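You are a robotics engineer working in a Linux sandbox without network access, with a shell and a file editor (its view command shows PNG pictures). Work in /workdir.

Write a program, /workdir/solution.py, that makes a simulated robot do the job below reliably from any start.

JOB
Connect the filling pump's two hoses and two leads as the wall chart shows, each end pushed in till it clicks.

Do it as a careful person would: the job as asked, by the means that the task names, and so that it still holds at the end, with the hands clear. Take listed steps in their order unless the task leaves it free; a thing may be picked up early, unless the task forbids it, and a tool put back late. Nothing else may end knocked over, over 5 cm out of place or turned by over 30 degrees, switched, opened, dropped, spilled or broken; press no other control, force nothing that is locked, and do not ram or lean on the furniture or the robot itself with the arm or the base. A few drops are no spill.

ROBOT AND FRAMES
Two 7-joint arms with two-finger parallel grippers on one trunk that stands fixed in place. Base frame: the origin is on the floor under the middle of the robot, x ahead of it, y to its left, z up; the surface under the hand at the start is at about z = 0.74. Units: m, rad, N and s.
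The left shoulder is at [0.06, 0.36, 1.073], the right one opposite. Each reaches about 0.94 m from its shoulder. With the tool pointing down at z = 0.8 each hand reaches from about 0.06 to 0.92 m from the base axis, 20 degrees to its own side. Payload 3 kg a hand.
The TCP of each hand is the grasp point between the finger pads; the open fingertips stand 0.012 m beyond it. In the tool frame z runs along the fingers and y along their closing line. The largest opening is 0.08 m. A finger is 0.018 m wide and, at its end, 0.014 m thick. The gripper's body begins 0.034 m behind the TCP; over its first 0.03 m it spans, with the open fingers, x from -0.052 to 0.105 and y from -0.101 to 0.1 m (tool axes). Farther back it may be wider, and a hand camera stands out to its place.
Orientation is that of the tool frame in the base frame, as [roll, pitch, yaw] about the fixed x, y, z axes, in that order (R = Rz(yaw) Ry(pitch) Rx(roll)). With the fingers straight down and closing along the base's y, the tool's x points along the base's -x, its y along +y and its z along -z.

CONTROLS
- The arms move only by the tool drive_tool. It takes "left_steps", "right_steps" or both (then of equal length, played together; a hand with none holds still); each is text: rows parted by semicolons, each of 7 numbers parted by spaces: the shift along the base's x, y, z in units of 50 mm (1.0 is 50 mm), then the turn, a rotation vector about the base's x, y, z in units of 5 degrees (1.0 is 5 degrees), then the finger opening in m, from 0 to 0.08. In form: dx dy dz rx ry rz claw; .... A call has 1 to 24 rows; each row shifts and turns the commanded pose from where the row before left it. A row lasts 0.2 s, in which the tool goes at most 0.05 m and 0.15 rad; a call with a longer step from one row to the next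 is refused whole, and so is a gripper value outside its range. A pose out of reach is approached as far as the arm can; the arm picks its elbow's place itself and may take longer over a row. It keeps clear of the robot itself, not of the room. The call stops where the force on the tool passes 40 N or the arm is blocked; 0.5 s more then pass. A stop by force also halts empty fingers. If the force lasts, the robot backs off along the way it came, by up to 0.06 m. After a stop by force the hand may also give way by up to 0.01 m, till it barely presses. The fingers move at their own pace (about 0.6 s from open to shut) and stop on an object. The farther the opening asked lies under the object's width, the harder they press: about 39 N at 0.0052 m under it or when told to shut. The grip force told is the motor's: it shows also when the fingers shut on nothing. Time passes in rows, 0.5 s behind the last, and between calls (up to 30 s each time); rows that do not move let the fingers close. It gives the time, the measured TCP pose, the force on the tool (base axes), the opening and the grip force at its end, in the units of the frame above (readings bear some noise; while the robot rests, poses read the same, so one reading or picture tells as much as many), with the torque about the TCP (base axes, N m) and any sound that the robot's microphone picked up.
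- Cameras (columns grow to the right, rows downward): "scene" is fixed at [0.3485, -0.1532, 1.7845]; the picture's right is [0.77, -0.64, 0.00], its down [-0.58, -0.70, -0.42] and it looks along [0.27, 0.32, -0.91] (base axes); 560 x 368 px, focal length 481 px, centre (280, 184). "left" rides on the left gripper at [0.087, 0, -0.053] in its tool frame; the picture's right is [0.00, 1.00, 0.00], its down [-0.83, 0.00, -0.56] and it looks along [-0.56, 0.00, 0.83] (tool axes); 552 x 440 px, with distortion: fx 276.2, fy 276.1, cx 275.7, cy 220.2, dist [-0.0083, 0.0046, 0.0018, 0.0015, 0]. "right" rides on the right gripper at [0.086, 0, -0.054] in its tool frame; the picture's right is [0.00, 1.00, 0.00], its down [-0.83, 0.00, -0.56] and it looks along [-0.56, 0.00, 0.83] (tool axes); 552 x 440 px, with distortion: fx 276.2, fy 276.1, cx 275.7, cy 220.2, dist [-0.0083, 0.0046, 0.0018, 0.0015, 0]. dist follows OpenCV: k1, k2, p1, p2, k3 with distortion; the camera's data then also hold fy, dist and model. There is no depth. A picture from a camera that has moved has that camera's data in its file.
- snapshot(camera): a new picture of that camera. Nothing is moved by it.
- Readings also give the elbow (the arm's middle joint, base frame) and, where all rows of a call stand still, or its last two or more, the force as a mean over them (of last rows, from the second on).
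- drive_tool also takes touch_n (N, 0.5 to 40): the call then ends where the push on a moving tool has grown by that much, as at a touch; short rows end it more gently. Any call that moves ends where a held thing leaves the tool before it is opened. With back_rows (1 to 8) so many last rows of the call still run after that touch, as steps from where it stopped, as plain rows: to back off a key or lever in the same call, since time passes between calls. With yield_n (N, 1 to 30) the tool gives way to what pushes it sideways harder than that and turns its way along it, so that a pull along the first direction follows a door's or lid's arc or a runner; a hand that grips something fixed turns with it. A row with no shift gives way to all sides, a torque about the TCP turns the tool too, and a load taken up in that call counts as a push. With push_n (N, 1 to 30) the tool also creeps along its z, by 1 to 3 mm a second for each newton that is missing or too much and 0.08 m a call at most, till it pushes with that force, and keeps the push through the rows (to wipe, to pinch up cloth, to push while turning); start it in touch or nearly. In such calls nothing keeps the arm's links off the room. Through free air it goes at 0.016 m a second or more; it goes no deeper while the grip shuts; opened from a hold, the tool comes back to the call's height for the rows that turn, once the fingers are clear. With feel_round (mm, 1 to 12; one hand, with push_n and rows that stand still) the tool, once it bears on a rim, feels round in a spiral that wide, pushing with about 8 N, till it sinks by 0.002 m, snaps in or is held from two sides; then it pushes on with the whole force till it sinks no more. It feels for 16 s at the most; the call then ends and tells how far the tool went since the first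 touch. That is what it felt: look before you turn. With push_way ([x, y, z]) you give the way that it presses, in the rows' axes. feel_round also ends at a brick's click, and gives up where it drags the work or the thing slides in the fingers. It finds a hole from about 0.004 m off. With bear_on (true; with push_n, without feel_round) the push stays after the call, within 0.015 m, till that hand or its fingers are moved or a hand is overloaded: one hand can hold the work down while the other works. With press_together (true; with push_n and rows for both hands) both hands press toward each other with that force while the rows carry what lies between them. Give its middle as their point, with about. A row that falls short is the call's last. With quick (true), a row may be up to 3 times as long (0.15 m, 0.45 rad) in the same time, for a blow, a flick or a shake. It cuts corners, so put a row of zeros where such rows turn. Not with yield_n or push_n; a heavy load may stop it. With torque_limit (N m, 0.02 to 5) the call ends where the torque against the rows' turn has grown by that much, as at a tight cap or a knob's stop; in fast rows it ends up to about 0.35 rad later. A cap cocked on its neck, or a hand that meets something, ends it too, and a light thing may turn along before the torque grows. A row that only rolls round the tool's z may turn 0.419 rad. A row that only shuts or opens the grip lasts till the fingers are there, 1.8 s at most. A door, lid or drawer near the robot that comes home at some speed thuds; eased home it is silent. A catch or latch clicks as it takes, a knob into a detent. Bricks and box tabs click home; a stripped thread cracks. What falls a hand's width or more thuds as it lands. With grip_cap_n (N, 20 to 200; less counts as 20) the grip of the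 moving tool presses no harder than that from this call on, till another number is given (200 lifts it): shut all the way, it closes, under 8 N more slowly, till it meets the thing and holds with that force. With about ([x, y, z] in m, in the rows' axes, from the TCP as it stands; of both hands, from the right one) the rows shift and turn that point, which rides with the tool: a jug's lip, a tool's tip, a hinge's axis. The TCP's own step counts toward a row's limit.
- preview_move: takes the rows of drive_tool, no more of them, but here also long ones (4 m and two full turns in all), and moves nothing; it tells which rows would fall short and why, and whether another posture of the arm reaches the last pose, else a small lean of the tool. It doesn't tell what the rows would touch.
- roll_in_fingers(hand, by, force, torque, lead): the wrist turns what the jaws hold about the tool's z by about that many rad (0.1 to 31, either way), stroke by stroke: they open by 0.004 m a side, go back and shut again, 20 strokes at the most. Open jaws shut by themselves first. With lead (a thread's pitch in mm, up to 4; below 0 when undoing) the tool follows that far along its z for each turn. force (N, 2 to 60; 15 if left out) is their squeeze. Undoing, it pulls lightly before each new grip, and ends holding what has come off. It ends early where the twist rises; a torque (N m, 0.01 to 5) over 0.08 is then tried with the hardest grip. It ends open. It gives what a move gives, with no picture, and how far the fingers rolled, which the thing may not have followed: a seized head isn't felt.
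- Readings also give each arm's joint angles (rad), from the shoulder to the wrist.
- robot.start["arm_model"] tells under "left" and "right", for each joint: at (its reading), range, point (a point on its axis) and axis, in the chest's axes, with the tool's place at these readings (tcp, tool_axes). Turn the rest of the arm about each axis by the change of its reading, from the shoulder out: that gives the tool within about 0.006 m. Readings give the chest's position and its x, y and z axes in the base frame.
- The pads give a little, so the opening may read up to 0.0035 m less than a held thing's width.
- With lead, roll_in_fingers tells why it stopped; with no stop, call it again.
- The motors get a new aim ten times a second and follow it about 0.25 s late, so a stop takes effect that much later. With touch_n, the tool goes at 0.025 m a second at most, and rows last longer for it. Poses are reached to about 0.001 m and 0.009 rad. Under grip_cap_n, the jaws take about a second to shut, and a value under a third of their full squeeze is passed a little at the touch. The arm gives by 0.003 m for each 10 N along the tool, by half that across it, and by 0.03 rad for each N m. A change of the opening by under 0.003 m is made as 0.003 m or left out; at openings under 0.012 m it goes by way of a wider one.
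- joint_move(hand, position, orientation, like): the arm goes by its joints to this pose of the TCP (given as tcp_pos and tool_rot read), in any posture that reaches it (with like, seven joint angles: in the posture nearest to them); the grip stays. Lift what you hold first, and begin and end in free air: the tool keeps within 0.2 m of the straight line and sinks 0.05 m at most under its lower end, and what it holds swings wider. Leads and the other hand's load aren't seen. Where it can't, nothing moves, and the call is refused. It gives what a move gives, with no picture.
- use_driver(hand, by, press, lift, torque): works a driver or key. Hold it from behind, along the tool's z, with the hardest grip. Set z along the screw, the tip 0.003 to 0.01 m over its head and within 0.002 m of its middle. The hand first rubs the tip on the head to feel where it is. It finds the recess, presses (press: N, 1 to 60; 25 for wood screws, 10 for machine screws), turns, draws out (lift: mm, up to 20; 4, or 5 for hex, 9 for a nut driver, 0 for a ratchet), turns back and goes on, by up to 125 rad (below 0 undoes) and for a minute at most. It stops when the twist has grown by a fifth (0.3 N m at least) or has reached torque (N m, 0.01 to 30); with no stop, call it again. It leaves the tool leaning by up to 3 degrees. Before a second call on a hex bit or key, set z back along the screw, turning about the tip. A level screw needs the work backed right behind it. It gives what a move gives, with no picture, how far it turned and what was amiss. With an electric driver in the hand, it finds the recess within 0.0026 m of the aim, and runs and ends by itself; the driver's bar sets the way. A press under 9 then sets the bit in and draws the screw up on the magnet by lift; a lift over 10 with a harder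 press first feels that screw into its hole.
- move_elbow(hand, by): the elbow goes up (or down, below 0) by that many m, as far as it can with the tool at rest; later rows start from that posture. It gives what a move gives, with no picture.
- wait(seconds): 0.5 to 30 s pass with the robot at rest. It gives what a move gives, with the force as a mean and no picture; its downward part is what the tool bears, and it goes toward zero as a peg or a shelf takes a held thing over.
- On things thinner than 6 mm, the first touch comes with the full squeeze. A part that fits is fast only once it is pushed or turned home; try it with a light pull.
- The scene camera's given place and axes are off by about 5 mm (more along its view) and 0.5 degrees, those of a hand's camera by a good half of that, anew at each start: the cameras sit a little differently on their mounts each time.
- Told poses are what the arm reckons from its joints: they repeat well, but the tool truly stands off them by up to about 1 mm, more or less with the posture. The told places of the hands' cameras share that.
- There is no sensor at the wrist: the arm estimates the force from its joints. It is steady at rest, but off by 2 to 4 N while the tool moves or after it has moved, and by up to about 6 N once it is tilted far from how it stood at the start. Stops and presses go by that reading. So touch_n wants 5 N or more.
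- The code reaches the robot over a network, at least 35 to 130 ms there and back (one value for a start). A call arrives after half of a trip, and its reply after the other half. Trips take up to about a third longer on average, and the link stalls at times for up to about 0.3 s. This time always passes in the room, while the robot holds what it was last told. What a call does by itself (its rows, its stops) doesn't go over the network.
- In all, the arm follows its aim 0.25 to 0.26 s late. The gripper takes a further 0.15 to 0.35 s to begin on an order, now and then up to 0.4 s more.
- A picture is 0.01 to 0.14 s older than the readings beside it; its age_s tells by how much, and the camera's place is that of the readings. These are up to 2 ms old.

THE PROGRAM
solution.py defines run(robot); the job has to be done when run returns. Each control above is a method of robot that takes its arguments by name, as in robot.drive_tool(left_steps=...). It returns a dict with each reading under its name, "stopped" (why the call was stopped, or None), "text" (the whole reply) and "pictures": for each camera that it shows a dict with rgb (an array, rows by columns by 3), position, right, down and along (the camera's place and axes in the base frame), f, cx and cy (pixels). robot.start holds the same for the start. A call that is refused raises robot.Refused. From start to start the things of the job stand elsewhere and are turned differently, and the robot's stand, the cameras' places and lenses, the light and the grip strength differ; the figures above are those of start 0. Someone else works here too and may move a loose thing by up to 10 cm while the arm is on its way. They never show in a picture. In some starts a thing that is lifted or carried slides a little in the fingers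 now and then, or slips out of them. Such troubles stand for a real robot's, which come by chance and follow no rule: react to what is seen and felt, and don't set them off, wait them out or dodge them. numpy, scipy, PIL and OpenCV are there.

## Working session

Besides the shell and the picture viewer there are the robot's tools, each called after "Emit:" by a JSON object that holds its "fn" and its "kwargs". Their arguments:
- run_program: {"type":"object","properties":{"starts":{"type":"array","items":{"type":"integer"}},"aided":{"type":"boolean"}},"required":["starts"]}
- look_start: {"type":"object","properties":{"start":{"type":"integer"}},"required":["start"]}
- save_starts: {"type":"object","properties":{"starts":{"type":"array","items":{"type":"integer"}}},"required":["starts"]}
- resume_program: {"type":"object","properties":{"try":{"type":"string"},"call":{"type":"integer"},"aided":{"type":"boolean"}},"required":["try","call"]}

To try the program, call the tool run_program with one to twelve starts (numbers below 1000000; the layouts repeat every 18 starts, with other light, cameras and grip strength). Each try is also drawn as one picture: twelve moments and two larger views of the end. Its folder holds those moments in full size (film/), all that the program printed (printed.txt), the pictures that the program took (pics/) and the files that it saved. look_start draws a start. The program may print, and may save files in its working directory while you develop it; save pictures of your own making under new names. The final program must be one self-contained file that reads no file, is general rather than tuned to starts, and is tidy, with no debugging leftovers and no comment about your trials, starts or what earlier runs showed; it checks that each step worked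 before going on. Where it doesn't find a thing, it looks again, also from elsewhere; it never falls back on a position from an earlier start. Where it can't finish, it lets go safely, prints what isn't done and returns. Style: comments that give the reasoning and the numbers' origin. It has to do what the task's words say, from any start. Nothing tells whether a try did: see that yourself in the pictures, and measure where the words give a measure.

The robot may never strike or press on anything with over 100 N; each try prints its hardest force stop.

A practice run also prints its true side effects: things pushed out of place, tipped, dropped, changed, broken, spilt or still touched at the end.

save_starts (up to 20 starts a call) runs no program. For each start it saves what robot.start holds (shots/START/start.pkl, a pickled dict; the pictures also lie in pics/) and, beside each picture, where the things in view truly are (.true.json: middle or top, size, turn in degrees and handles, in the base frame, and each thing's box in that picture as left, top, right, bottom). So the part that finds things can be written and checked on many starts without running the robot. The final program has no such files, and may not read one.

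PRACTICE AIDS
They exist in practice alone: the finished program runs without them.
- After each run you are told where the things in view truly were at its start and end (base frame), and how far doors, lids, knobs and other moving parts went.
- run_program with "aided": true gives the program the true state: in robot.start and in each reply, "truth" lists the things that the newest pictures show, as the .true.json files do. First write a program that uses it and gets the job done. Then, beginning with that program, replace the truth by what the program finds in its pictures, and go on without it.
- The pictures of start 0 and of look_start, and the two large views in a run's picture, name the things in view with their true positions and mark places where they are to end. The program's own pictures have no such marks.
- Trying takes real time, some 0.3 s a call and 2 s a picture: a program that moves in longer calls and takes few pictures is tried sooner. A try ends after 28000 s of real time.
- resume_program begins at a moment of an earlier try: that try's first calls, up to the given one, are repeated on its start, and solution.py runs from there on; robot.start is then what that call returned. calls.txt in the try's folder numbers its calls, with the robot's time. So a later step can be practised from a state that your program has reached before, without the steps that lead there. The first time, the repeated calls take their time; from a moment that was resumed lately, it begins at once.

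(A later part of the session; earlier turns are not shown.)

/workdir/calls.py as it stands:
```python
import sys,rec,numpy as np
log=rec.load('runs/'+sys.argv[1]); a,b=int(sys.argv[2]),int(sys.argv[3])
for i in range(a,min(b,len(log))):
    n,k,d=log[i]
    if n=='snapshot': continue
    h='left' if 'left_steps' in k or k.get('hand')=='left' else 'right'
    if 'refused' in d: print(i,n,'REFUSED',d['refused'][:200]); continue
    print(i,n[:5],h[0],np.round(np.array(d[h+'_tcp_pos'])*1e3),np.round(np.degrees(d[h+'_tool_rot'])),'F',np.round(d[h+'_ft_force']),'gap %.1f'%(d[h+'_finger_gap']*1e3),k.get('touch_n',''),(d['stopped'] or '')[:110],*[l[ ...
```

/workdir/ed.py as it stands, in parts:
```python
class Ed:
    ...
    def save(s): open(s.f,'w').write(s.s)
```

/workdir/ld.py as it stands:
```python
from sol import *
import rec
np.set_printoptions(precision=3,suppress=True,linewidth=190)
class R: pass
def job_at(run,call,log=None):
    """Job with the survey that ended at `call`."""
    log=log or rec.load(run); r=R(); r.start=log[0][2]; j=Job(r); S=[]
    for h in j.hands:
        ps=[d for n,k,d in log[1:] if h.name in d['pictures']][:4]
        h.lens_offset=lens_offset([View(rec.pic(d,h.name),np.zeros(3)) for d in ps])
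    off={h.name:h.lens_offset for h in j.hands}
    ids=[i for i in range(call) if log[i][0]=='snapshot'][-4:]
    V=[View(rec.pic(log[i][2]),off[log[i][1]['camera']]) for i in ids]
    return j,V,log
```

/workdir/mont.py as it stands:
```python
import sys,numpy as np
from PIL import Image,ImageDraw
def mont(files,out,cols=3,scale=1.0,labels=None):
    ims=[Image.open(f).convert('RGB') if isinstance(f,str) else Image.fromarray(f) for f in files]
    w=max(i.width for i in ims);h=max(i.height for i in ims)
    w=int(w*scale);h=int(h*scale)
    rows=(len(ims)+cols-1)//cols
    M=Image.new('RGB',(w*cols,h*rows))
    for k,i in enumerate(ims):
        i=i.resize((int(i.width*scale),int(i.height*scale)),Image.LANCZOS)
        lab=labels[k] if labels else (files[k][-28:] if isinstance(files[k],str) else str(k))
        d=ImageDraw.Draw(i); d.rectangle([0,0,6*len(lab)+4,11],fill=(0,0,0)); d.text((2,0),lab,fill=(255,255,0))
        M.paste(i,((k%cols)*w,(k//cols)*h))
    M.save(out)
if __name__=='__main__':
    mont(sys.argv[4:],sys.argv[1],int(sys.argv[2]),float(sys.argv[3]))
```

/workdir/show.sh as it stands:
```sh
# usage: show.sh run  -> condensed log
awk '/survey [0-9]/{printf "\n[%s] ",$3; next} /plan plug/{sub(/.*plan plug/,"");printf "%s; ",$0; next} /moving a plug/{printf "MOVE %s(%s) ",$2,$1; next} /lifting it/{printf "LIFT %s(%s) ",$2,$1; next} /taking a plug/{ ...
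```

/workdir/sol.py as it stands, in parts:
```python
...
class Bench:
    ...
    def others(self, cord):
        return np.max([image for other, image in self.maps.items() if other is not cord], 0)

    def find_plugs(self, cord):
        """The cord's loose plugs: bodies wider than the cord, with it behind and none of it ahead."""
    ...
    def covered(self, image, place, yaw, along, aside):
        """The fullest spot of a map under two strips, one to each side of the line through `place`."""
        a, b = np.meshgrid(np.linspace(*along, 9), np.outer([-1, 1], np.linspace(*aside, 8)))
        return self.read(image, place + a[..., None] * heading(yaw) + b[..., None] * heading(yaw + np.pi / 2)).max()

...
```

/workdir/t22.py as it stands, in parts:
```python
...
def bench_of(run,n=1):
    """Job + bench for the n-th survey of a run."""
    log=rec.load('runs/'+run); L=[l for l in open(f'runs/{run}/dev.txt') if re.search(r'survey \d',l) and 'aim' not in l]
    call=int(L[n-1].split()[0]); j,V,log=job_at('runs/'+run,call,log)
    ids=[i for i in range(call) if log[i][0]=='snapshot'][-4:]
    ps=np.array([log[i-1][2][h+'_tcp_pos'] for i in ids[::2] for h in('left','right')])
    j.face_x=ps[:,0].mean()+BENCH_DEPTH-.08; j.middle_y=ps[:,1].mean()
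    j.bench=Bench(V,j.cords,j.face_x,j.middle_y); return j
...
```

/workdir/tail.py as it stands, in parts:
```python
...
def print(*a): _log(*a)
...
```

```bash
cd /workdir; cat > t24.py <<'E'
from t22 import *
ims=[]
for run,colour,n in [('015_start58','yellow',5),('015_start58','yellow',6),('015_start58','yellow',10),('015_start56','yellow',6),('015_start55','yellow',2),('015_start55','yellow',5)]:
    j=bench_of(run,n); b=j.bench
    c=[c for c in j.cords if c.colour==colour][0]
    p=sorted(b.find_plugs(c),key=lambda p:p.centre[1])[0]
    print(n,{o.colour:round(float(b.covered(m,p.centre,p.yaw,(-.02,.02),(0,.004))),2) for o,m in b.maps.items()})
    i,k=((p.centre[:2]-b.corner)/b.CELL).astype(int)
    sl=(slice(max(i-50,0),max(i-50,0)+100),slice(k-50,k+50))
    a=np.clip(b.rgb[sl]*.8,0,1)*255; m=np.repeat(b.others(c)[sl][...,None]*255,3,2)
    ims.append(cv2.resize(np.uint8(np.vstack([a,m])),None,fx=2.5,fy=2.5))
Image.fromarray(np.hstack(ims)).save('v/d.png')
E
python3 t24.py
```

```text
5 {'black': 0.96, 'yellow': 1.0, 'blue': 0.0, 'red': 0.0}
6 {'black': 0.99, 'yellow': 1.0, 'blue': 0.0, 'red': 0.0}
10 {'black': 0.29, 'yellow': 1.0, 'blue': 0.0, 'red': 0.0}
6 {'black': 0.26, 'yellow': 1.0, 'blue': 0.0, 'red': 0.0}
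2 {'black': 0.0, 'yellow': 1.0, 'blue': 0.0, 'red': 0.0}
5 {'black': 0.0, 'yellow': 1.0, 'blue': 0.0, 'red': 0.0}
```

View /workdir/v/d.png

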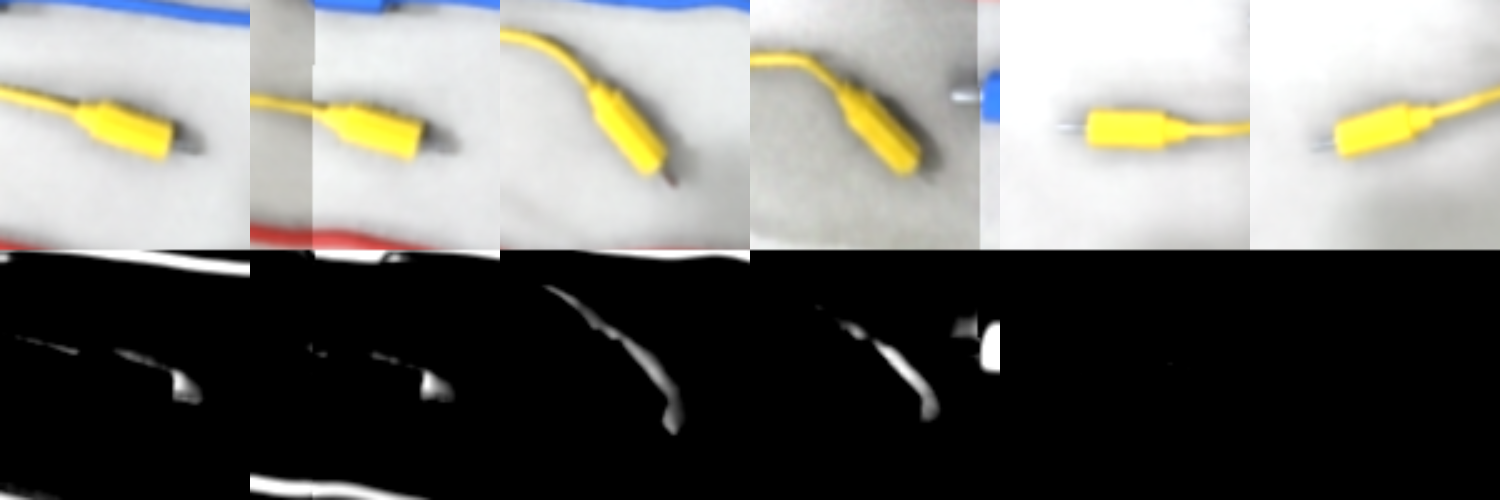

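View /workdir/runs/015_start55/film.png

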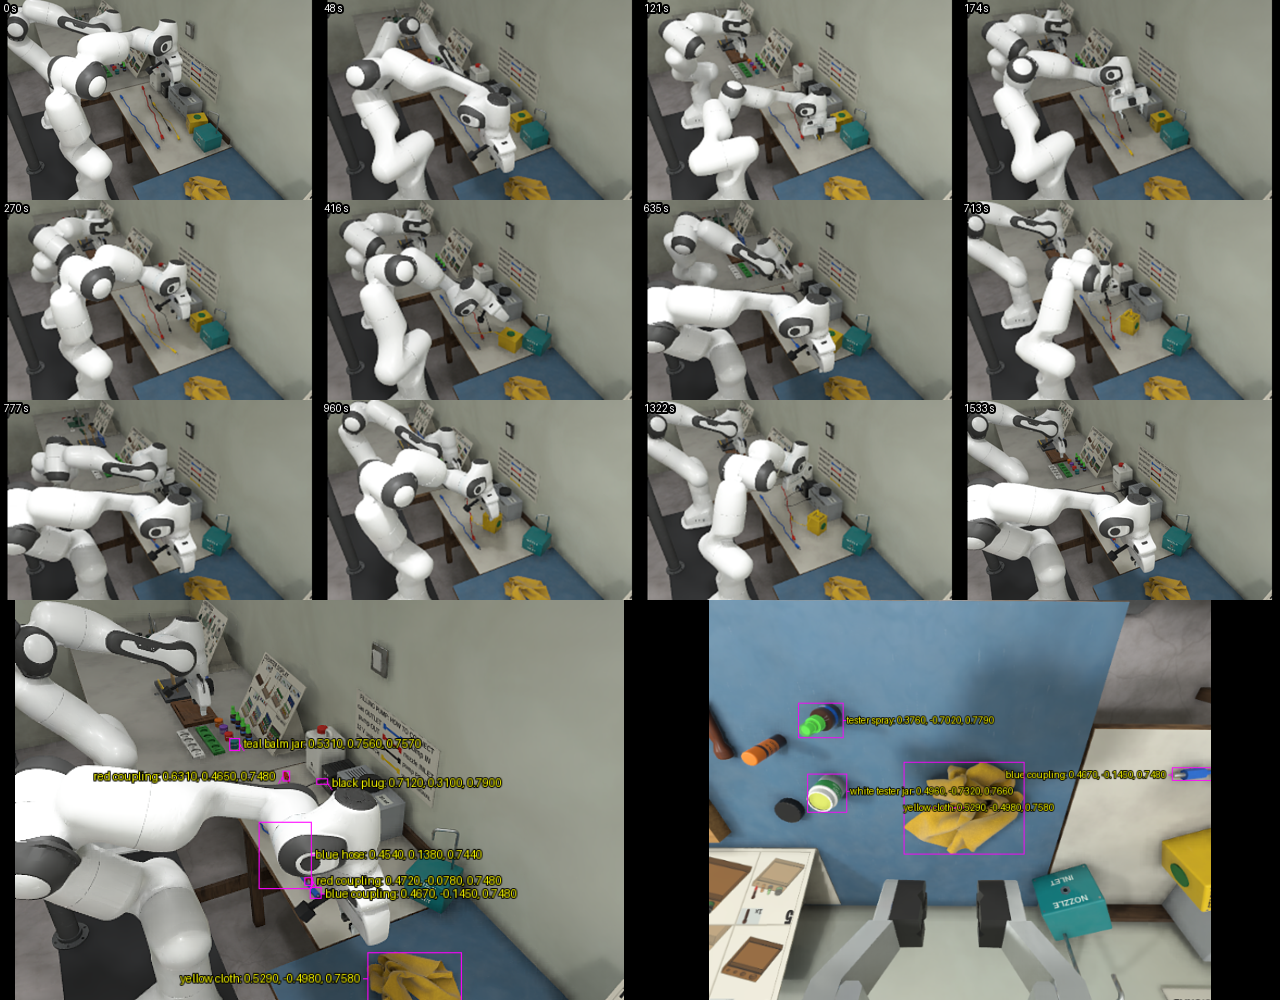

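```bash
cd /workdir; python3 mont.py v/d.png 4 0.42 runs/015_start56/bench1[89].jpg runs/015_start56/bench2[0-7].jpg runs/015_start60/bench1[3-8].jpg; sh show.sh 015_start56 | sed -n '20,30p' | cut -c1-250; sed -n '/survey 15/,$p' runs/015_start60/dev.txt | cut -c1-170; sed -i "s/    if n=='snapshot': continue/    if n in('snapshot','preview_move'): continue/" calls.py; python3 calls.py 015_start60 600 640
```

```text
[19] 642 X blu:ured ubla uyel ubla uyel | red:Oblu MOVE red(642) [ 502.7 -231.6] yaw -101 fit 0.88 raised 0.0 to [ 546.7 -212.5]; gy -101 tilt 8 open 30 b0.0 h 14.2 gap 15.7; 
[20] 672 X blu:ubla ured ubla uyel ubla uyel | red:Oblu TAKE red INLET(672) gy -77 tilt 30 open 31 b0.0 h 15.8 gap 15.7; aim(t91) p9:-37.2 p24:-25.0CLICK 
[21] 705 X MOVE red(705) [552. 246.2] yaw 85 fit 0.79 raised 0.0 to [510.6 46.9]; gy 81 tilt 8 open 40 b0.047 h 14.0 gap 5.6; 
[22] 735 X blu:ubla ured ubla ured MOVE red(735) [533.3 86.8] yaw 54 fit 0.90 raised 0.0 to [518.9 1.2]; gy 62 tilt 8 open 22 b0.095 h 14.1 gap 5.3; 
[23] 766 X blu:ubla ured ured MOVE red(766) [580.6 72.6] yaw 42 fit 0.75 raised 0.0 to [561. 124.4]; gy 46 tilt 8 open 16 b0.031 h 14.1 gap 4.9; 
[24] 796 X blu:ubla ured ubla ured MOVE red(796) [573.2 153.4] yaw 54 fit 0.79 raised 0.0 to [551.5 74.1]; gy 58 tilt 8 open 22 b0.031 h 14.0 gap 4.9; 
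[25] 826 X blu:ubla ured ured ubla MOVE red(826) [572.5 97.6] yaw 46 fit 0.74 raised 0.0 to [551. 14.4]; gy 50 tilt 8 open 22 b0.031 h 14.0 gap 4.9; 
[26] 856 X blu:ubla ured ubla ured MOVE red(856) [570.4 38.3] yaw 40 fit 0.84 raised 0.0 to [550.3 97.2]; gy 44 tilt 8 open 22 b0.031 h 14.4 gap 4.9; 
[27] 886 X blu:ubla ured ured ubla MOVE red(886) [564.8 124.9] yaw 55 fit 0.78 raised 0.0 to [461. 106.6]; gy 6 tilt 8 open 65 b0.063 h 13.7 gap 5.3; 
[28] 916 X blu:ubla ured MOVE red(916) [474.3 162.8] yaw 77 fit 0.73 raised 0.0 to [596.7 117.5]; gy 77 tilt 8 open 30 b0.0 h 14.0 gap 15.7; 
[29] 946 X blu:ubla ured ured MOVE red(946) [598.2 119.8] yaw 50 fit 0.73 raised 0.0 to [536.3 91.3]; gy 50 tilt 8 open 22 b0.079 h 14.2 gap 5.3; 
 557 survey 15
 557 X 
 557 blue hose: taking a plug to can OUTLET
 570    grip l [531.6 451.5 754.9] yaw 91 tilt 30 open 31 behind 0.0 height 16.0 z 756.3 gap 15.6
 571    grasp l yaw 91 fit 0.85 front [27.1  0.  -8.1] gap 15.6 err along/side/z [ 0.4 -0.4 -1.1] tilt 91 z 9 -> 91 z 9
 579    aim hole-survey [-1.   0.4 -0.4] true-believed [-0.1  0.2  0.2] true z-790 0 tilt 91
 580       push 9 to face -37.5 stopped False click False gap 15.6
 581       push 24 to face -26.1 stopped False click True gap 15.6
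 581 blue hose: clicked into can OUTLET
 591 survey 16
 591 X 
 591 blue hose: taking a plug to pump IN
 604    grip l [531.9 112.3 754.9] yaw -90 tilt 30 open 31 behind 0.0 height 16.0 z 756.2 gap 15.6
 605    grasp l yaw -90 fit 0.87 front [27.   0.  -8.1] gap 15.6 err along/side/z [ 1.7 -0.1 -0.1] tilt 90 z 8 -> 90 z 8
 614    aim hole-survey [-1.   1.1 -0.2] true-believed [-1.4 -0.3  1.6] true z-790 2 tilt 94
 615       push 9 to face -41.1 stopped True click False gap 15.6
 619    aim hole-survey [-1.   1.1 -0.2] true-believed [-1.6 -0.3  1.2] true z-790 1 tilt 94
 620       push 9 to face -41.3 stopped True click False gap 15.6
 623    aim hole-survey [-1.   1.1 -0.2] true-believed [-2.  -0.1  1.3] true z-790 1 tilt 94
 624       push 9 to face -40.2 stopped True click False gap 15.6
 629    aim hole-survey [-1.   1.1 -0.2] true-believed [-1.6 -0.1  1.9] true z-790 4 tilt 94
 630       push 9 to face -41.4 stopped True click False gap 15.6
 633    aim hole-survey [-1.   1.1 -0.2] true-believed [-2.1 -0.4  1. ] true z-790 -2 tilt 94
 634       push 9 to face -37.1 stopped False click False gap 15.6
 635       push 24 to face -31.5 stopped True click False gap 15.6
 636       rock 24 to face -30.4 click False gap 15.6 False
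 637       rock 30 to face -29.6 click False gap 15.6 False
 667 survey 17
 667 X 
 667 blue hose: taking a plug to pump IN
 680    grip l [628.5 235.1 754.9] yaw -46 tilt 30 open 31 behind 0.0 height 16.2 z 756.2 gap 15.9
 681    grasp l yaw -46 fit 0.86 front [27.   0.  -8.3] gap 15.9 err along/side/z [ 1.2 -0.4 -1.1] tilt 90 z 9 -> 90 z 9
 690    aim hole-survey [-1.   1.1 -0.2] true-believed [-1.2  0.   0.7] true z-790 0 tilt 90
 691       push 9 to face -38.2 stopped False click False gap 15.9
 692       push 24 to face -25.6 stopped False click True gap 15.6
 692 blue hose: clicked into pump IN
 702 survey 18
600 drive l [532. 112. 768.] [180.  30.  90.] F [-0.  0. -1.] gap 31.2 6 
601 drive l [532. 112. 755.] [180.  30.  90.] F [ 1.  2. -0.] gap 31.2 5 stopped in row 8 (left hand): the force on the tool changed by as much as was asked; the commanded pose now li
602 drive l [532. 112. 756.] [180.  30.  90.] F [ 1.  2. -1.] gap 31.2  
603 drive l [532. 112. 756.] [-180.   30.   90.] F [ 0.  1. -1.] gap 15.6  
605 drive l [532. 113. 814.] [180.  30.  90.] F [ 0.  0. -0.] gap 15.6  
606 drive l [625. 186. 816.] [180.  30. 144.] F [-0.  1. -1.] gap 15.6  
607 drive l [686. 236. 815.] [180.  30. 180.] F [ 1.  0. -2.] gap 15.6  
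608 drive l [709. 236. 776.] [-180.   30. -179.] F [ 0.  0. -1.] gap 15.6  
610 drive l [724. 236. 798.] [180.  30. 180.] F [ 0.  1. -0.] gap 15.6  
611 drive l [724. 237. 797.] [180.  30. 180.] F [ 0.  1. -0.] gap 15.6  
612 drive l [724. 237. 798.] [180.  30. 180.] F [-1. -0.  0.] gap 15.6  
614 drive l [731. 237. 798.] [180.  30. 180.] F [-1.  1. -0.] gap 15.6 9 stopped in row 7 (left hand): the force on the tool changed by as much as was asked; the commanded pose now li
615 drive l [724. 238. 798.] [-180.   30.  180.] F [ 0. -1. -1.] gap 15.6  
616 drive l [724. 242. 798.] [-180.   30. -180.] F [ 0.  2. -0.] gap 15.6  
617 drive l [725. 243. 798.] [180.  30. 179.] F [-0.  1. -1.] gap 15.6  
619 drive l [730. 243. 798.] [180.  30. 179.] F [-2.  0.  0.] gap 15.6 9 stopped in row 7 (left hand): the force on the tool changed by as much as was asked; the commanded pose now li
620 drive l [724. 243. 798.] [180.  30. 180.] F [ 0. -1.  1.] gap 15.6  
621 drive l [724. 237. 798.] [180.  30. 180.] F [ 1.  1. -2.] gap 15.6  
623 drive l [732. 237. 797.] [-180.   30. -180.] F [-2.  0. -1.] gap 15.6 9 stopped in row 7 (left hand): the force on the tool changed by as much as was asked; the commanded pose now li
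624 drive l [724. 237. 798.] [-180.   30.  180.] F [1. 0. 0.] gap 15.6  
625 drive l [723. 237. 799.] [ 180.   30. -180.] F [ 1.  0. -1.] gap 15.6  
626 drive l [724. 236. 801.] [180.  30. 180.] F [-0.  0. -2.] gap 15.6  
627 drive l [725. 237. 800.] [180.  30. 180.] F [-1. -0. -1.] gap 15.6  
629 drive l [730. 237. 800.] [180.  30. 180.] F [-0.  0. -1.] gap 15.6 9 stopped in row 7 (left hand): the force on the tool changed by as much as was asked; the commanded pose now li
630 drive l [724. 237. 801.] [180.  30. 180.] F [ 1. -0. -2.] gap 15.6  
631 drive l [724. 237. 795.] [-180.   30. -179.] F [1. 0. 0.] gap 15.6  
633 drive l [735. 237. 795.] [-180.   30. -179.] F [-3.  1. -1.] gap 15.6 9 
634 drive l [740. 237. 796.] [ 180.   30. -180.] F [ 1. -0. -2.] gap 15.6 24 stopped in row 8 (left hand): the force on the tool changed by as much as was asked; the commanded pose now li
635 drive l [741. 237. 796.] [-180.   29. -180.] F [-23.   0.   5.] gap 15.6  
636 drive l [742. 237. 796.] [-180.   29. -180.] F [-30.   1.   6.] gap 15.6  
637 drive l [729. 237. 796.] [ 180.   30. -180.] F [ 0.  0. -0.] gap 15.6  
638 drive l [647. 237. 815.] [ 180.   30. -180.] F [ 1. -0.  1.] gap 15.6  
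639 drive l [638. 246. 805.] [-180.   30.  135.] F [ 0.  2. -1.] gap 15.6  
```

View /workdir/v/d.png

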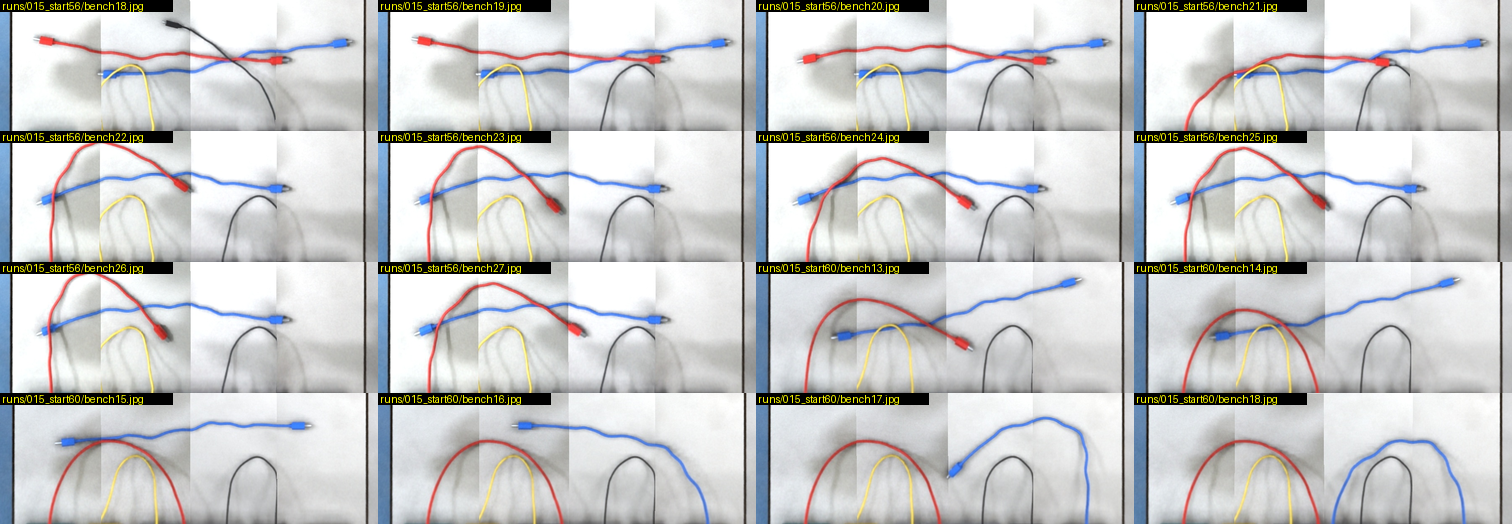

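```bash
cd /workdir; python3 calls.py 015_start60 702 725; grep -n "push " runs/015_start60/dev.txt | head -8; python3 calls.py 015_start61 575 640 | cut -c1-150; cat rec.py
```

```text
702 drive r [ 360. -520. 1061.] [ 180.   -0. -180.] F [-1.  1.  0.] gap 79.8  
703 drive l [ 611.  395. 1010.] [-180.   30. -180.] F [0. 0. 0.] gap 80.1  
704 drive l [715. 395. 859.] [-180.   30.  180.] F [-0. -0.  2.] gap 25.8  
705 drive l [744. 394. 800.] [-180.   30. -180.] F [-1.  2. -0.] gap 25.8  
706 drive l [744. 394. 799.] [-180.   30. -180.] F [-2.  3. -0.] gap 12.0  
707 drive l [727. 394. 800.] [-180.   30. -180.] F [ 4.  1. -1.] gap 12.0  
708 drive l [727. 394. 800.] [-180.   30. -180.] F [ 2.  1. -1.] gap 21.9  
709 drive l [711. 395. 838.] [-180.   30. -180.] F [ 0. -0. -0.] gap 21.9  
710 drive l [ 613.  395. 1011.] [-180.   30. -180.] F [ 0.  1. -2.] gap 21.9  
711 joint l [ 612.  396. 1012.] [-180.    0. -180.] F [-0.  0.  2.] gap 21.9  
712 drive l [ 613.  534. 1010.] [180.  30. 180.] F [-0.  0.  2.] gap 21.9  
713 drive l [715. 534. 859.] [180.  30. 180.] F [-1.  0. -0.] gap 30.0  
714 drive l [745. 533. 799.] [180.  30. 180.] F [ 0. -1.  0.] gap 30.0  
715 drive l [744. 534. 799.] [180.  30. 180.] F [-0.  1. -0.] gap 15.6  
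716 drive l [696. 534. 799.] [-180.   30.  180.] F [ 0.  2. -1.] gap 15.6   heard: pop
717 drive l [695. 534. 799.] [-180.   30.  180.] F [-1.  2. -0.] gap 25.8  
718 drive l [681. 533. 838.] [-180.   30.  180.] F [1. 1. 0.] gap 25.8  
719 drive l [ 611.  533. 1010.] [-180.   30.  180.] F [-1.  1.  0.] gap 25.8  
720 joint l [ 612.  534. 1009.] [ 180.   -0. -180.] F [-0.  1.  1.] gap 25.8  
721 drive l [ 360.  519. 1062.] [-180.    0. -180.] F [ 0.  1. -1.] gap 25.8  
1:  20 push can 0.6925 -> 0.7523 False
2:  25 push 12 V unit 0.7240 -> 0.7596 False
3:  31 push nozzle 0.7330 -> 0.7718 True
4:  37 push pump 0.7427 -> 0.7537 True
5:  43 push start box 0.7465 -> 0.7719 True
6:  49 push can 0.7523 -> 0.7719 True
7:  54 push 12 V unit 0.7596 -> 0.7718 True
8:  72 push pump 0.7537 -> 0.7717 True
576 drive l [586.  98. 767.] [-180.   30. -127.] F [0. 1. 2.] gap 31.1 6 
577 drive l [586.  98. 755.] [-180.   30. -127.] F [-0.  1.  1.] gap 31.1 5 stopped in row 8 (left hand): the force on the tool changed by as much as 
578 drive l [586.  98. 756.] [-180.   30. -127.] F [-1.  0.  1.] gap 31.1  
579 drive l [586.  98. 756.] [-180.   30. -127.] F [-1.  0.  0.] gap 15.7  
581 drive l [585.  98. 814.] [ 180.   30. -127.] F [-1.  1. -1.] gap 15.7  
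582 drive l [646.  81. 816.] [ 180.   30. -159.] F [-1.  1. -0.] gap 15.7  
583 drive l [687.  70. 815.] [-180.   30.  180.] F [-0. -1.  0.] gap 15.7  
584 drive l [710.  71. 777.] [180.  30. 180.] F [-1.  0.  0.] gap 15.7  
586 drive l [724.  72. 798.] [-180.   30. -180.] F [ 1. -0. -1.] gap 15.7  
588 drive l [735.  71. 797.] [-180.   30. -180.] F [-3. -0.  1.] gap 15.7 9 
589 drive l [747.  71. 798.] [-180.   30.  180.] F [-19.   1.   1.] gap 15.7 24  heard: snap
590 drive l [747.  71. 798.] [-180.   30.  180.] F [-1.  0.  0.] gap 25.7  
591 drive l [739.  73. 837.] [180.  30. 180.] F [1. 1. 1.] gap 25.7  
592 drive l [ 613.   72. 1011.] [-180.   30. -180.] F [ 0.  1. -1.] gap 25.7  
593 joint l [ 613.   72. 1011.] [180.   0. 180.] F [ 0.  1. -2.] gap 25.7  
594 drive l [ 532.  216. 1030.] [-180.    6. -180.] F [0. 0. 0.] gap 79.7  
597 drive l [ 532.  417. 1030.] [-180.    6.  180.] F [-0. -0.  0.] gap 79.7  
600 drive l [ 361.  520. 1060.] [180.   0. 180.] F [ 0. -0.  1.] gap 79.7  
601 drive r [ 613. -228. 1009.] [180.  30. 180.] F [ 0.  1. -1.] gap 79.9  
602 drive r [ 715. -228.  860.] [180.  30. 180.] F [ 0.  2. -3.] gap 29.9  
603 drive r [ 745. -228.  799.] [ 180.   30. -180.] F [-0.  2. -1.] gap 29.9  
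604 drive r [ 745. -228.  799.] [ 180.   30. -180.] F [-0.  2. -1.] gap 15.7  
605 drive r [ 723. -228.  799.] [-180.   30. -180.] F [ 3.  2. -2.] gap 15.7  
606 drive r [ 722. -228.  799.] [-180.   30. -180.] F [-0.  2. -1.] gap 25.7  
607 drive r [ 706. -229.  838.] [-180.   30. -180.] F [ 0.  3. -2.] gap 25.7  
608 drive r [ 612. -228. 1010.] [-180.   30. -180.] F [-0.  1. -1.] gap 25.7  
609 joint r [ 613. -228. 1010.] [ 180.    0. -180.] F [ 2. -0. -2.] gap 25.7  
610 drive r [ 612.  -90. 1010.] [-180.   30. -180.] F [-1.  3. -1.] gap 25.7  
611 drive r [714. -90. 860.] [180.  30. 180.] F [ 1.  2. -2.] gap 25.7  
612 drive r [744. -90. 799.] [180.  30. 180.] F [-0.  2. -1.] gap 25.7  
613 drive r [744. -90. 799.] [ 180.   30. -180.] F [-2.  3. -1.] gap 12.1  
614 drive r [721. -90. 799.] [ 180.   30. -180.] F [ 3.  0. -2.] gap 12.1  
615 drive r [721. -90. 799.] [ 180.   30. -180.] F [ 0.  1. -2.] gap 22.0  
616 drive r [706. -90. 839.] [ 180.   30. -180.] F [-0.  3. -2.] gap 22.0  
617 drive r [ 611.  -90. 1010.] [ 180.   30. -180.] F [ 0.  3. -2.] gap 22.0  
618 joint r [ 611.  -90. 1010.] [ 180.    0. -180.] F [ 1.  0. -0.] gap 22.0  
619 drive r [ 360. -520. 1059.] [180.   0. 180.] F [ 2.  1. -2.] gap 22.0  
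620 drive l [ 611.   72. 1010.] [-180.   30.  180.] F [-1.  2.  0.] gap 79.7  
621 drive l [715.  71. 858.] [-180.   30. -180.] F [-0. -0. -0.] gap 30.1  
622 drive l [744.  70. 799.] [-180.   30.  180.] F [-1.  0.  0.] gap 30.1  
623 drive l [744.  71. 799.] [-180.   30. -180.] F [-2.  1.  1.] gap 15.7  
624 drive l [736.  72. 799.] [ 180.   30. -180.] F [ 9. -0.  1.] gap 15.7  
625 drive l [736.  72. 799.] [-180.   30.  180.] F [ 2. -0.  0.] gap 25.6  
626 drive l [718.  71. 839.] [-180.   30.  180.] F [ 1.  0. -0.] gap 25.6  
627 drive l [ 612.   71. 1009.] [-180.   30.  180.] F [ 1.  1. -0.] gap 25.6  
628 joint l [ 612.   71. 1008.] [-180.    0.  180.] F [ 0.  1. -0.] gap 25.6  
629 drive l [ 612.  441. 1010.] [-180.   30. -180.] F [-0. -0.  1.] gap 25.6  
630 drive l [716. 440. 858.] [180.  30. 180.] F [-1.  2.  1.] gap 29.5  
631 drive l [746. 439. 799.] [180.  30. 180.] F [-1.  1.  1.] gap 29.5  
632 drive l [745. 439. 799.] [180.  30. 180.] F [-2. -0.  1.] gap 15.7  
633 drive l [727. 439. 799.] [-180.   30.  180.] F [ 5.  0. -0.] gap 15.7  
634 drive l [725. 439. 800.] [-180.   30.  180.] F [ 1.  1. -0.] gap 25.6  
635 drive l [711. 438. 840.] [-180.   30.  180.] F [ 0.  0. -0.] gap 25.6  
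636 drive l [ 612.  438. 1010.] [ 180.   30. -180.] F [ 0.  0. -1.] gap 25.6  
637 joint l [ 613.  439. 1010.] [-180.    0. -180.] F [ 0. -1. -1.] gap 25.6  
638 drive l [ 360.  520. 1059.] [-180.    0. -180.] F [ 0. -1. -0.] gap 25.6  
# development only: records every reply so that perception can be replayed offline
import pickle,glob,numpy as np
from PIL import Image
class Rec:
    def __init__(s,robot):
        s._r=robot; s.start=robot.start; s.Refused=robot.Refused; s.log=[]; s.truth={}; s._add('start',{},robot.start)
    def _add(s,n,kw,r):
        d={k:v for k,v in r.items() if k!='pictures'}
        d['pictures']={c:{k:v for k,v in p.items() if k!='rgb'} for c,p in r.get('pictures',{}).items()}
        s.log.append((n,kw,d))
        for nm in {t['name'] for t in r.get('truth',[])}: s.truth[nm]=[t for t in r['truth'] if t['name']==nm]
    def save(s): pickle.dump(s.log,open('log.pkl','wb'))
    def __getattr__(s,n):
        f=getattr(s._r,n)
        def g(**kw):
            try: r=f(**kw)
            except s.Refused as e:
                s.log.append((n,kw,{'refused':str(e),'pictures':{}})); raise
            s._add(n,kw,r); return r
        return g
def load(run):
    log=pickle.load(open(run+'/log.pkl','rb'))
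    for cam in ('left','right','scene'):
        fs=sorted(glob.glob(run+'/pics/*_%s.png'%cam),key=lambda f:int(f.split('/')[-1].split('_')[0]))
        es=[d for n,kw,d in log if cam in d['pictures']]
        for f,d in zip(fs,es): d['pictures'][cam]['file']=f
    return log
def pic(d,cam=None):
    cam=cam or next(iter(d['pictures'])); p=dict(d['pictures'][cam]); p['rgb']=np.array(Image.open(p['file']).convert('RGB')); return p
class Replay:
    class Refused(Exception): pass
    def __init__(s,run):
        s.log=load(run); s.i=0; s.start=s._out(s.log[0][2])
    def _out(s,d):
        d=dict(d); d['pictures']={c:pic(d,c) for c in d['pictures']}; return d
    def __getattr__(s,n):
        def g(**kw):
            s.i+=1; m,k,d=s.log[s.i]
            assert m==n,('diverged',s.i,m,n)
            if 'refused' in d: raise s.Refused(d['refused'])
            return s._out(d)
        return g
```

```bash
cd /workdir; python3 calls.py 015_start55 199 224 | cut -c1-130; cat > ex.py <<'E'
import numpy as np
def mk(robot,h):
    class H: pass
    s=H(); s.r=robot.start; s.o=0
    def go(d,n=1,rot=(0,0,0),**k):
        row=' '.join('%.5f'%v for v in (*(np.array(d)/1000/n/.05),*(np.array(rot)/5/n),s.o))
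        s.r=robot.drive_tool(**{h+'_steps':';'.join([row]*n)},**k)
        print(d,k,'->',np.round(np.array(s.r[h+'_tcp_pos'])*1e3,1),'F',np.round(s.r[h+'_ft_force'],1),'gap %.1f'%(s.r[h+'_finger_gap']*1e3),bool(s.r['stopped']),[l for l in s.r['text'].splitlines() if l.startswith('heard')])
    def tr(name):
        r=robot.snapshot(camera=h); p=np.array(s.r[h+'_tcp_pos'])
        for t in r['truth']:
            if any(n in t['name'] for n in name) and np.linalg.norm(np.array(t['centre'])-p)<.2: print('    ',t['name'],t['centre'],t.get('tilt'))
    s.go=go; s.tr=tr; return s
E
cat ex.py - > solution.py <<'E'
def run(robot):
    s=mk(robot,'right'); N=['plug','box']
    s.tr(N); s.o=0; s.go((-1,0,0),1); s.tr(N)
    s.o=.017; s.go((0,0,0),4); s.tr(N)
    s.o=0; s.go((0,0,0),4); s.tr(N)
    s.go((14,0,0),7,touch_n=24); s.tr(N)
E
```

```text
199 drive r [676. -95. 799.] [180.  30. 180.] F [-1.  0.  1.] gap 12.2  
201 drive r [684. -94. 799.] [180.  30. 180.] F [-1.  1.  1.] gap 12.2 9 stopped in row 7 (right hand): the force on the tool chan
202 drive r [676. -95. 800.] [180.  30. 180.] F [-1.  2.  0.] gap 12.2  
203 drive r [675. -88. 799.] [-180.   30. -180.] F [-1.  0.  0.] gap 12.2  
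204 drive r [676. -88. 800.] [180.  30. 180.] F [-0.  1.  0.] gap 12.2  
205 drive r [676. -87. 800.] [-180.   30. -180.] F [-0.  2.  1.] gap 12.2  
207 drive r [684. -88. 800.] [-180.   30. -180.] F [-3.  2.  1.] gap 12.2 9 stopped in row 7 (right hand): the force on the tool c
208 drive r [676. -88. 800.] [-180.   30. -180.] F [-0.  2.  1.] gap 12.2  
209 drive r [676. -94. 800.] [180.  30. 180.] F [-2.  1.  1.] gap 12.2  
211 drive r [685. -94. 800.] [180.  30. 180.] F [-1.  3.  3.] gap 12.2 9 stopped in row 7 (right hand): the force on the tool chan
212 drive r [676. -94. 800.] [180.  30. 180.] F [0. 2. 1.] gap 12.2  
213 drive r [675. -94. 802.] [180.  30. 180.] F [0. 2. 1.] gap 12.2  
215 drive r [686. -94. 802.] [180.  30. 180.] F [-1.  1.  2.] gap 12.2 9 
216 drive r [690. -94. 801.] [180.  30. 180.] F [-2. -0.  2.] gap 12.2 24 stopped in row 7 (right hand): the force on the tool cha
217 drive r [690. -94. 801.] [-180.   30. -180.] F [-26.  -2.   3.] gap 12.2  
218 drive r [691. -93. 800.] [-180.   30. -180.] F [-32.  -4.   3.] gap 12.2  
219 drive r [681. -94. 801.] [ 180.   30. -180.] F [-1.  1. -2.] gap 12.2  
220 drive r [596. -94. 816.] [ 180.   30. -180.] F [ 0.  3. -2.] gap 12.2  
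221 drive r [ 592. -133.  805.] [-180.   30.  110.] F [-1.  4. -2.] gap 12.4  
222 drive r [ 593. -135.  799.] [180.  31. 110.] F [-2.  4. -2.] gap 12.2 6 stopped in row 3 (right hand): the force on the tool c
223 drive r [ 593. -134.  799.] [180.  31. 110.] F [-2.  3. -3.] gap 12.2 5 stopped in row 3 (right hand): the force on the tool c
```

Emit:
{"fn": "resume_program", "kwargs": {"try": "015_start55", "call": 219, "aided": true}}

```text
start 55: the program ran to its end; ended at 340 s after 9 calls; force stops 1, the hardest at 40 N; side effects: switch lead b is still touched; picture: runs/016_start55/film.png
truly, at the start (base frame, m): blue hose middle [0.457, 0.138, 0.744]; blue coupling middle [0.448, 0.421, 0.748], turned -161.0 degrees; blue coupling middle [0.468, -0.145, 0.748], turned -119.0 degrees; red hose middle [0.576, 0.187, 0.744]; red coupling middle [0.631, 0.465, 0.748], turned -150.0 degrees; red coupling middle [0.521, -0.091, 0.748], turned -36.0 degrees; black lead middle [0.61, 0.149, 0.744]; black plug middle [0.631, 0.336, 0.746], turned 67.0 degrees; black plug middle [0.594, -0.04, 0.746], turned 170.0 degrees; yellow lead middle [0.617, 0.056, 0.744]; yellow plug middle [0.62, 0.247, 0.746], turned -15.0 degrees; yellow plug middle [0.605, -0.134, 0.746], turned 166.0 degrees; yellow switch box middle [0.745, -0.097, 0.787], turned -105.0 degrees; nozzle stand middle [0.731, -0.23, 0.853], turned -90.0 degrees
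truly, at the end (base frame, m): blue hose middle [0.457, 0.138, 0.744]; blue coupling middle [0.448, 0.421, 0.748], turned -156.0 degrees; blue coupling middle [0.468, -0.145, 0.748], turned -119.0 degrees; red hose middle [0.576, 0.187, 0.744]; red coupling middle [0.631, 0.465, 0.748], turned -157.0 degrees; red coupling middle [0.521, -0.09, 0.748], turned -81.0 degrees; black lead middle [0.619, 0.133, 0.743]; black plug middle [0.629, 0.321, 0.746], turned 63.0 degrees; black plug middle [0.592, -0.052, 0.746], turned 121.0 degrees; yellow lead middle [0.562, -0.005, 0.756]; yellow plug middle [0.503, 0.163, 0.746], turned 179.0 degrees; yellow plug middle [0.707, -0.094, 0.789], turned 34.0 degrees; yellow switch box middle [0.777, -0.094, 0.787], turned -90.0 degrees; nozzle stand middle [0.777, -0.23, 0.853], turned -90.0 degrees; filling pump middle [0.777, 0.105, 0.817], turned -90.0 degrees; power unit middle [0.777, 0.31, 0.785], turned -90.0 degrees
truly, parts that move: light switch rocker turns from -7 (shut) to 7 (open) degrees: 7 at the start, 7 to 7 on the way, 7 at the end
     black plug [0.592, -0.052, 0.746] 90
     yellow plug [0.697, -0.095, 0.793] 83
     yellow switch box [0.767, -0.095, 0.787] 1
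(-1, 0, 0) {} -> [679.3 -93.6 800.9] F [ 0.9 -0.1 -2.3] gap 12.2 False []
     black plug [0.592, -0.052, 0.746] 90
     yellow plug [0.696, -0.095, 0.793] 83
     yellow switch box [0.766, -0.095, 0.787] 0
(0, 0, 0) {} -> [679.3 -93.8 801.9] F [-0.4  0.2  0.5] gap 17.3 False []
     black plug [0.592, -0.052, 0.746] 90
     yellow plug [0.696, -0.095, 0.789] 93
     yellow switch box [0.766, -0.095, 0.787] 0
(0, 0, 0) {} -> [679.3 -94.  801.9] F [-0.4 -0.3  0.4] gap 11.7 False []
     black plug [0.592, -0.052, 0.746] 90
     yellow plug [0.696, -0.095, 0.789] 93
     yellow switch box [0.766, -0.095, 0.787] 0
(14, 0, 0) {'touch_n': 24} -> [690.8 -94.  801.3] F [-8.7  0.6  1.9] gap 11.7 False []
     black plug [0.592, -0.052, 0.746] 90
     yellow plug [0.707, -0.094, 0.789] 93
     yellow switch box [0.777, -0.094, 0.787] 0
```

```bash
cd /workdir; cat ex.py - > solution.py <<'E'
def run(robot):
    s=mk(robot,'right'); N=['yellow plug','box']
    s.o=.017; s.go((0,0,0),4); s.tr(N)
    s.o=0; s.go((0,0,0),4); s.tr(N)
    s.go((24,0,0),12,touch_n=24); s.tr(N)
    s.go((10,0,0),5,touch_n=24); s.tr(N)
E
```

```text
(no output)
```

Emit:
{"fn": "resume_program", "kwargs": {"try": "015_start55", "call": 219, "aided": true}}

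```text
start 55: the program ran to its end; ended at 341 s after 8 calls; force stops 0; side effects: switch lead b is still touched; picture: runs/017_start55/film.png
truly, at the start (base frame, m): blue hose middle [0.457, 0.138, 0.744]; blue coupling middle [0.448, 0.421, 0.748], turned -161.0 degrees; blue coupling middle [0.468, -0.145, 0.748], turned -119.0 degrees; red hose middle [0.576, 0.187, 0.744]; red coupling middle [0.631, 0.465, 0.748], turned -150.0 degrees; red coupling middle [0.521, -0.091, 0.748], turned -36.0 degrees; black lead middle [0.61, 0.149, 0.744]; black plug middle [0.631, 0.336, 0.746], turned 67.0 degrees; black plug middle [0.594, -0.04, 0.746], turned 170.0 degrees; yellow lead middle [0.617, 0.056, 0.744]; yellow plug middle [0.62, 0.247, 0.746], turned -15.0 degrees; yellow plug middle [0.605, -0.134, 0.746], turned 166.0 degrees; yellow switch box middle [0.745, -0.097, 0.787], turned -105.0 degrees; nozzle stand middle [0.731, -0.23, 0.853], turned -90.0 degrees
truly, at the end (base frame, m): blue hose middle [0.457, 0.138, 0.744]; blue coupling middle [0.448, 0.421, 0.748], turned -156.0 degrees; blue coupling middle [0.468, -0.145, 0.748], turned -119.0 degrees; red hose middle [0.576, 0.187, 0.744]; red coupling middle [0.631, 0.465, 0.748], turned -157.0 degrees; red coupling middle [0.521, -0.09, 0.748], turned -73.0 degrees; black lead middle [0.619, 0.133, 0.743]; black plug middle [0.629, 0.321, 0.746], turned 63.0 degrees; yellow lead middle [0.562, -0.004, 0.755]; yellow plug middle [0.503, 0.163, 0.746], turned 179.0 degrees; yellow plug middle [0.708, -0.094, 0.789], turned 5.0 degrees; yellow switch box middle [0.777, -0.094, 0.787], turned -90.0 degrees; nozzle stand middle [0.777, -0.23, 0.853], turned -90.0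 degrees; filling pump middle [0.777, 0.105, 0.817], turned -90.0 degrees; power unit middle [0.777, 0.31, 0.785], turned -90.0 degrees; teal balm jar middle [0.531, 0.756, 0.757], turned 170.0 degrees
(0, 0, 0) {} -> [680.  -94.2 802. ] F [0.1 0.6 1.6] gap 17.3 False []
     yellow plug [0.697, -0.095, 0.789] 93
     yellow switch box [0.767, -0.095, 0.787] 0
(0, 0, 0) {} -> [679.9 -94.3 802. ] F [-0.1  0.4  1.4] gap 11.7 False []
     yellow plug [0.697, -0.095, 0.789] 93
     yellow switch box [0.767, -0.095, 0.787] 0
(24, 0, 0) {'touch_n': 24} -> [692.5 -93.5 802.1] F [-1.9  1.7  1.5] gap 11.7 True []
     yellow plug [0.708, -0.094, 0.789] 93
     yellow switch box [0.777, -0.094, 0.787] 0
(10, 0, 0) {'touch_n': 24} -> [693.  -93.5 801. ] F [-23.9  -0.7   4.1] gap 11.7 False []
     yellow plug [0.708, -0.094, 0.789] 94
     yellow switch box [0.777, -0.094, 0.787] 0
```

```bash
cd /workdir; cat ex.py - > solution.py <<'E'
def run(robot):
    s=mk(robot,'right'); N=['yellow plug']
    s.o=0; s.go((0,0,0),4,grip_cap_n=20); s.tr(N); print(s.r['right_gripper_force'])
    s.go((24,0,0),12,touch_n=24); s.tr(N)
    s.go((10,0,0),5,touch_n=30); s.tr(N)
    s.go((-5,0,0),2)
    s.o=.017; s.go((0,0,0),4); s.tr(N)
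    s.o=0; s.go((0,0,0),6); s.tr(N)
    s.go((0,0,1.6),2,rot=(0,3,0)); s.tr(N)
    s.go((16,0,0),8,touch_n=24); s.tr(N)
E
```

```text
(no output)
```

Emit:
{"fn": "resume_program", "kwargs": {"try": "015_start55", "call": 219, "aided": true}}

```text
start 55: the program ran to its end; ended at 348 s after 15 calls; force stops 0; side effects: switch lead b is still touched; picture: runs/018_start55/film.png
truly, at the start (base frame, m): blue hose middle [0.457, 0.138, 0.744]; blue coupling middle [0.448, 0.421, 0.748], turned -161.0 degrees; blue coupling middle [0.468, -0.145, 0.748], turned -119.0 degrees; red hose middle [0.576, 0.187, 0.744]; red coupling middle [0.631, 0.465, 0.748], turned -150.0 degrees; red coupling middle [0.521, -0.091, 0.748], turned -36.0 degrees; black lead middle [0.61, 0.149, 0.744]; black plug middle [0.631, 0.336, 0.746], turned 67.0 degrees; black plug middle [0.594, -0.04, 0.746], turned 170.0 degrees; yellow lead middle [0.617, 0.056, 0.744]; yellow plug middle [0.62, 0.247, 0.746], turned -15.0 degrees; yellow plug middle [0.605, -0.134, 0.746], turned 166.0 degrees; yellow switch box middle [0.745, -0.097, 0.787], turned -105.0 degrees; nozzle stand middle [0.731, -0.23, 0.853], turned -90.0 degrees
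truly, at the end (base frame, m): blue hose middle [0.457, 0.138, 0.744]; blue coupling middle [0.448, 0.421, 0.748], turned -156.0 degrees; blue coupling middle [0.468, -0.145, 0.748], turned -119.0 degrees; red hose middle [0.576, 0.187, 0.744]; red coupling middle [0.631, 0.465, 0.748], turned -153.0 degrees; red coupling middle [0.521, -0.09, 0.748], turned -58.0 degrees; black lead middle [0.619, 0.133, 0.743]; black plug middle [0.629, 0.321, 0.746], turned 63.0 degrees; black plug middle [0.592, -0.052, 0.746], turned 121.0 degrees; yellow lead middle [0.568, -0.004, 0.757]; yellow plug middle [0.503, 0.163, 0.746], turned -179.0 degrees; yellow plug middle [0.714, -0.094, 0.79], turned -57.0 degrees; yellow switch box middle [0.777, -0.094, 0.787], turned -90.0 degrees; nozzle stand middle [0.777, -0.23, 0.853], turned -90.0 degrees; filling pump middle [0.777, 0.105, 0.817], turned -90.0 degrees; power unit middle [0.777, 0.31, 0.785], turned -90.0 degrees
(0, 0, 0) {'grip_cap_n': 20} -> [680.1 -94.1 801.3] F [-0.4  0.5 -1.3] gap 12.6 False []
     yellow plug [0.696, -0.095, 0.793] 83
18.5
(24, 0, 0) {'touch_n': 24} -> [691.1 -93.9 800.8] F [-2.2 -0.2  0.1] gap 12.6 True []
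     yellow plug [0.707, -0.095, 0.793] 83
(10, 0, 0) {'touch_n': 30} -> [693.1 -93.6 800.7] F [-23.6  -3.    1.5] gap 12.6 False []
     yellow plug [0.707, -0.094, 0.792] 84
(-5, 0, 0) {} -> [693.2 -93.7 801.1] F [-10.8  -0.6  -0.5] gap 12.6 False []
(0, 0, 0) {} -> [693.1 -93.7 800.5] F [-1.7  0.1  1.7] gap 16.5 False []
     yellow plug [0.707, -0.095, 0.789] 93
(0, 0, 0) {} -> [693.1 -93.5 800.4] F [-1.8  0.2  1.7] gap 12.4 False []
     yellow plug [0.707, -0.094, 0.789] 93
(0, 0, 1.6) {} -> [694.4 -93.5 802.1] F [-4.5  2.  -0.4] gap 12.4 False []
     yellow plug [0.708, -0.094, 0.79] 90
(16, 0, 0) {'touch_n': 24} -> [703.3 -93.6 802. ] F [-23.1  -3.1   3.2] gap 12.4 False ['heard: snap']
     yellow plug [0.714, -0.094, 0.79] 90
```

```bash
cd /workdir; cat ex.py - > solution.py <<'E'
def run(robot):
    s=mk(robot,'right'); N=['yellow plug','box']
    s.o=0; s.tr(N)
    for a in (3,-6,-4):
        p=np.array(s.r['right_tcp_pos']); ab=[.722+.004-p[0],0,.79-p[2]]
        s.go((0,0,0),8,rot=(0,a,0),push_n=24,push_way=[1,0,0],about=ab); s.tr(N); print(np.round(np.degrees(s.r['right_tool_rot']),1))
E
```

```text
(no output)
```

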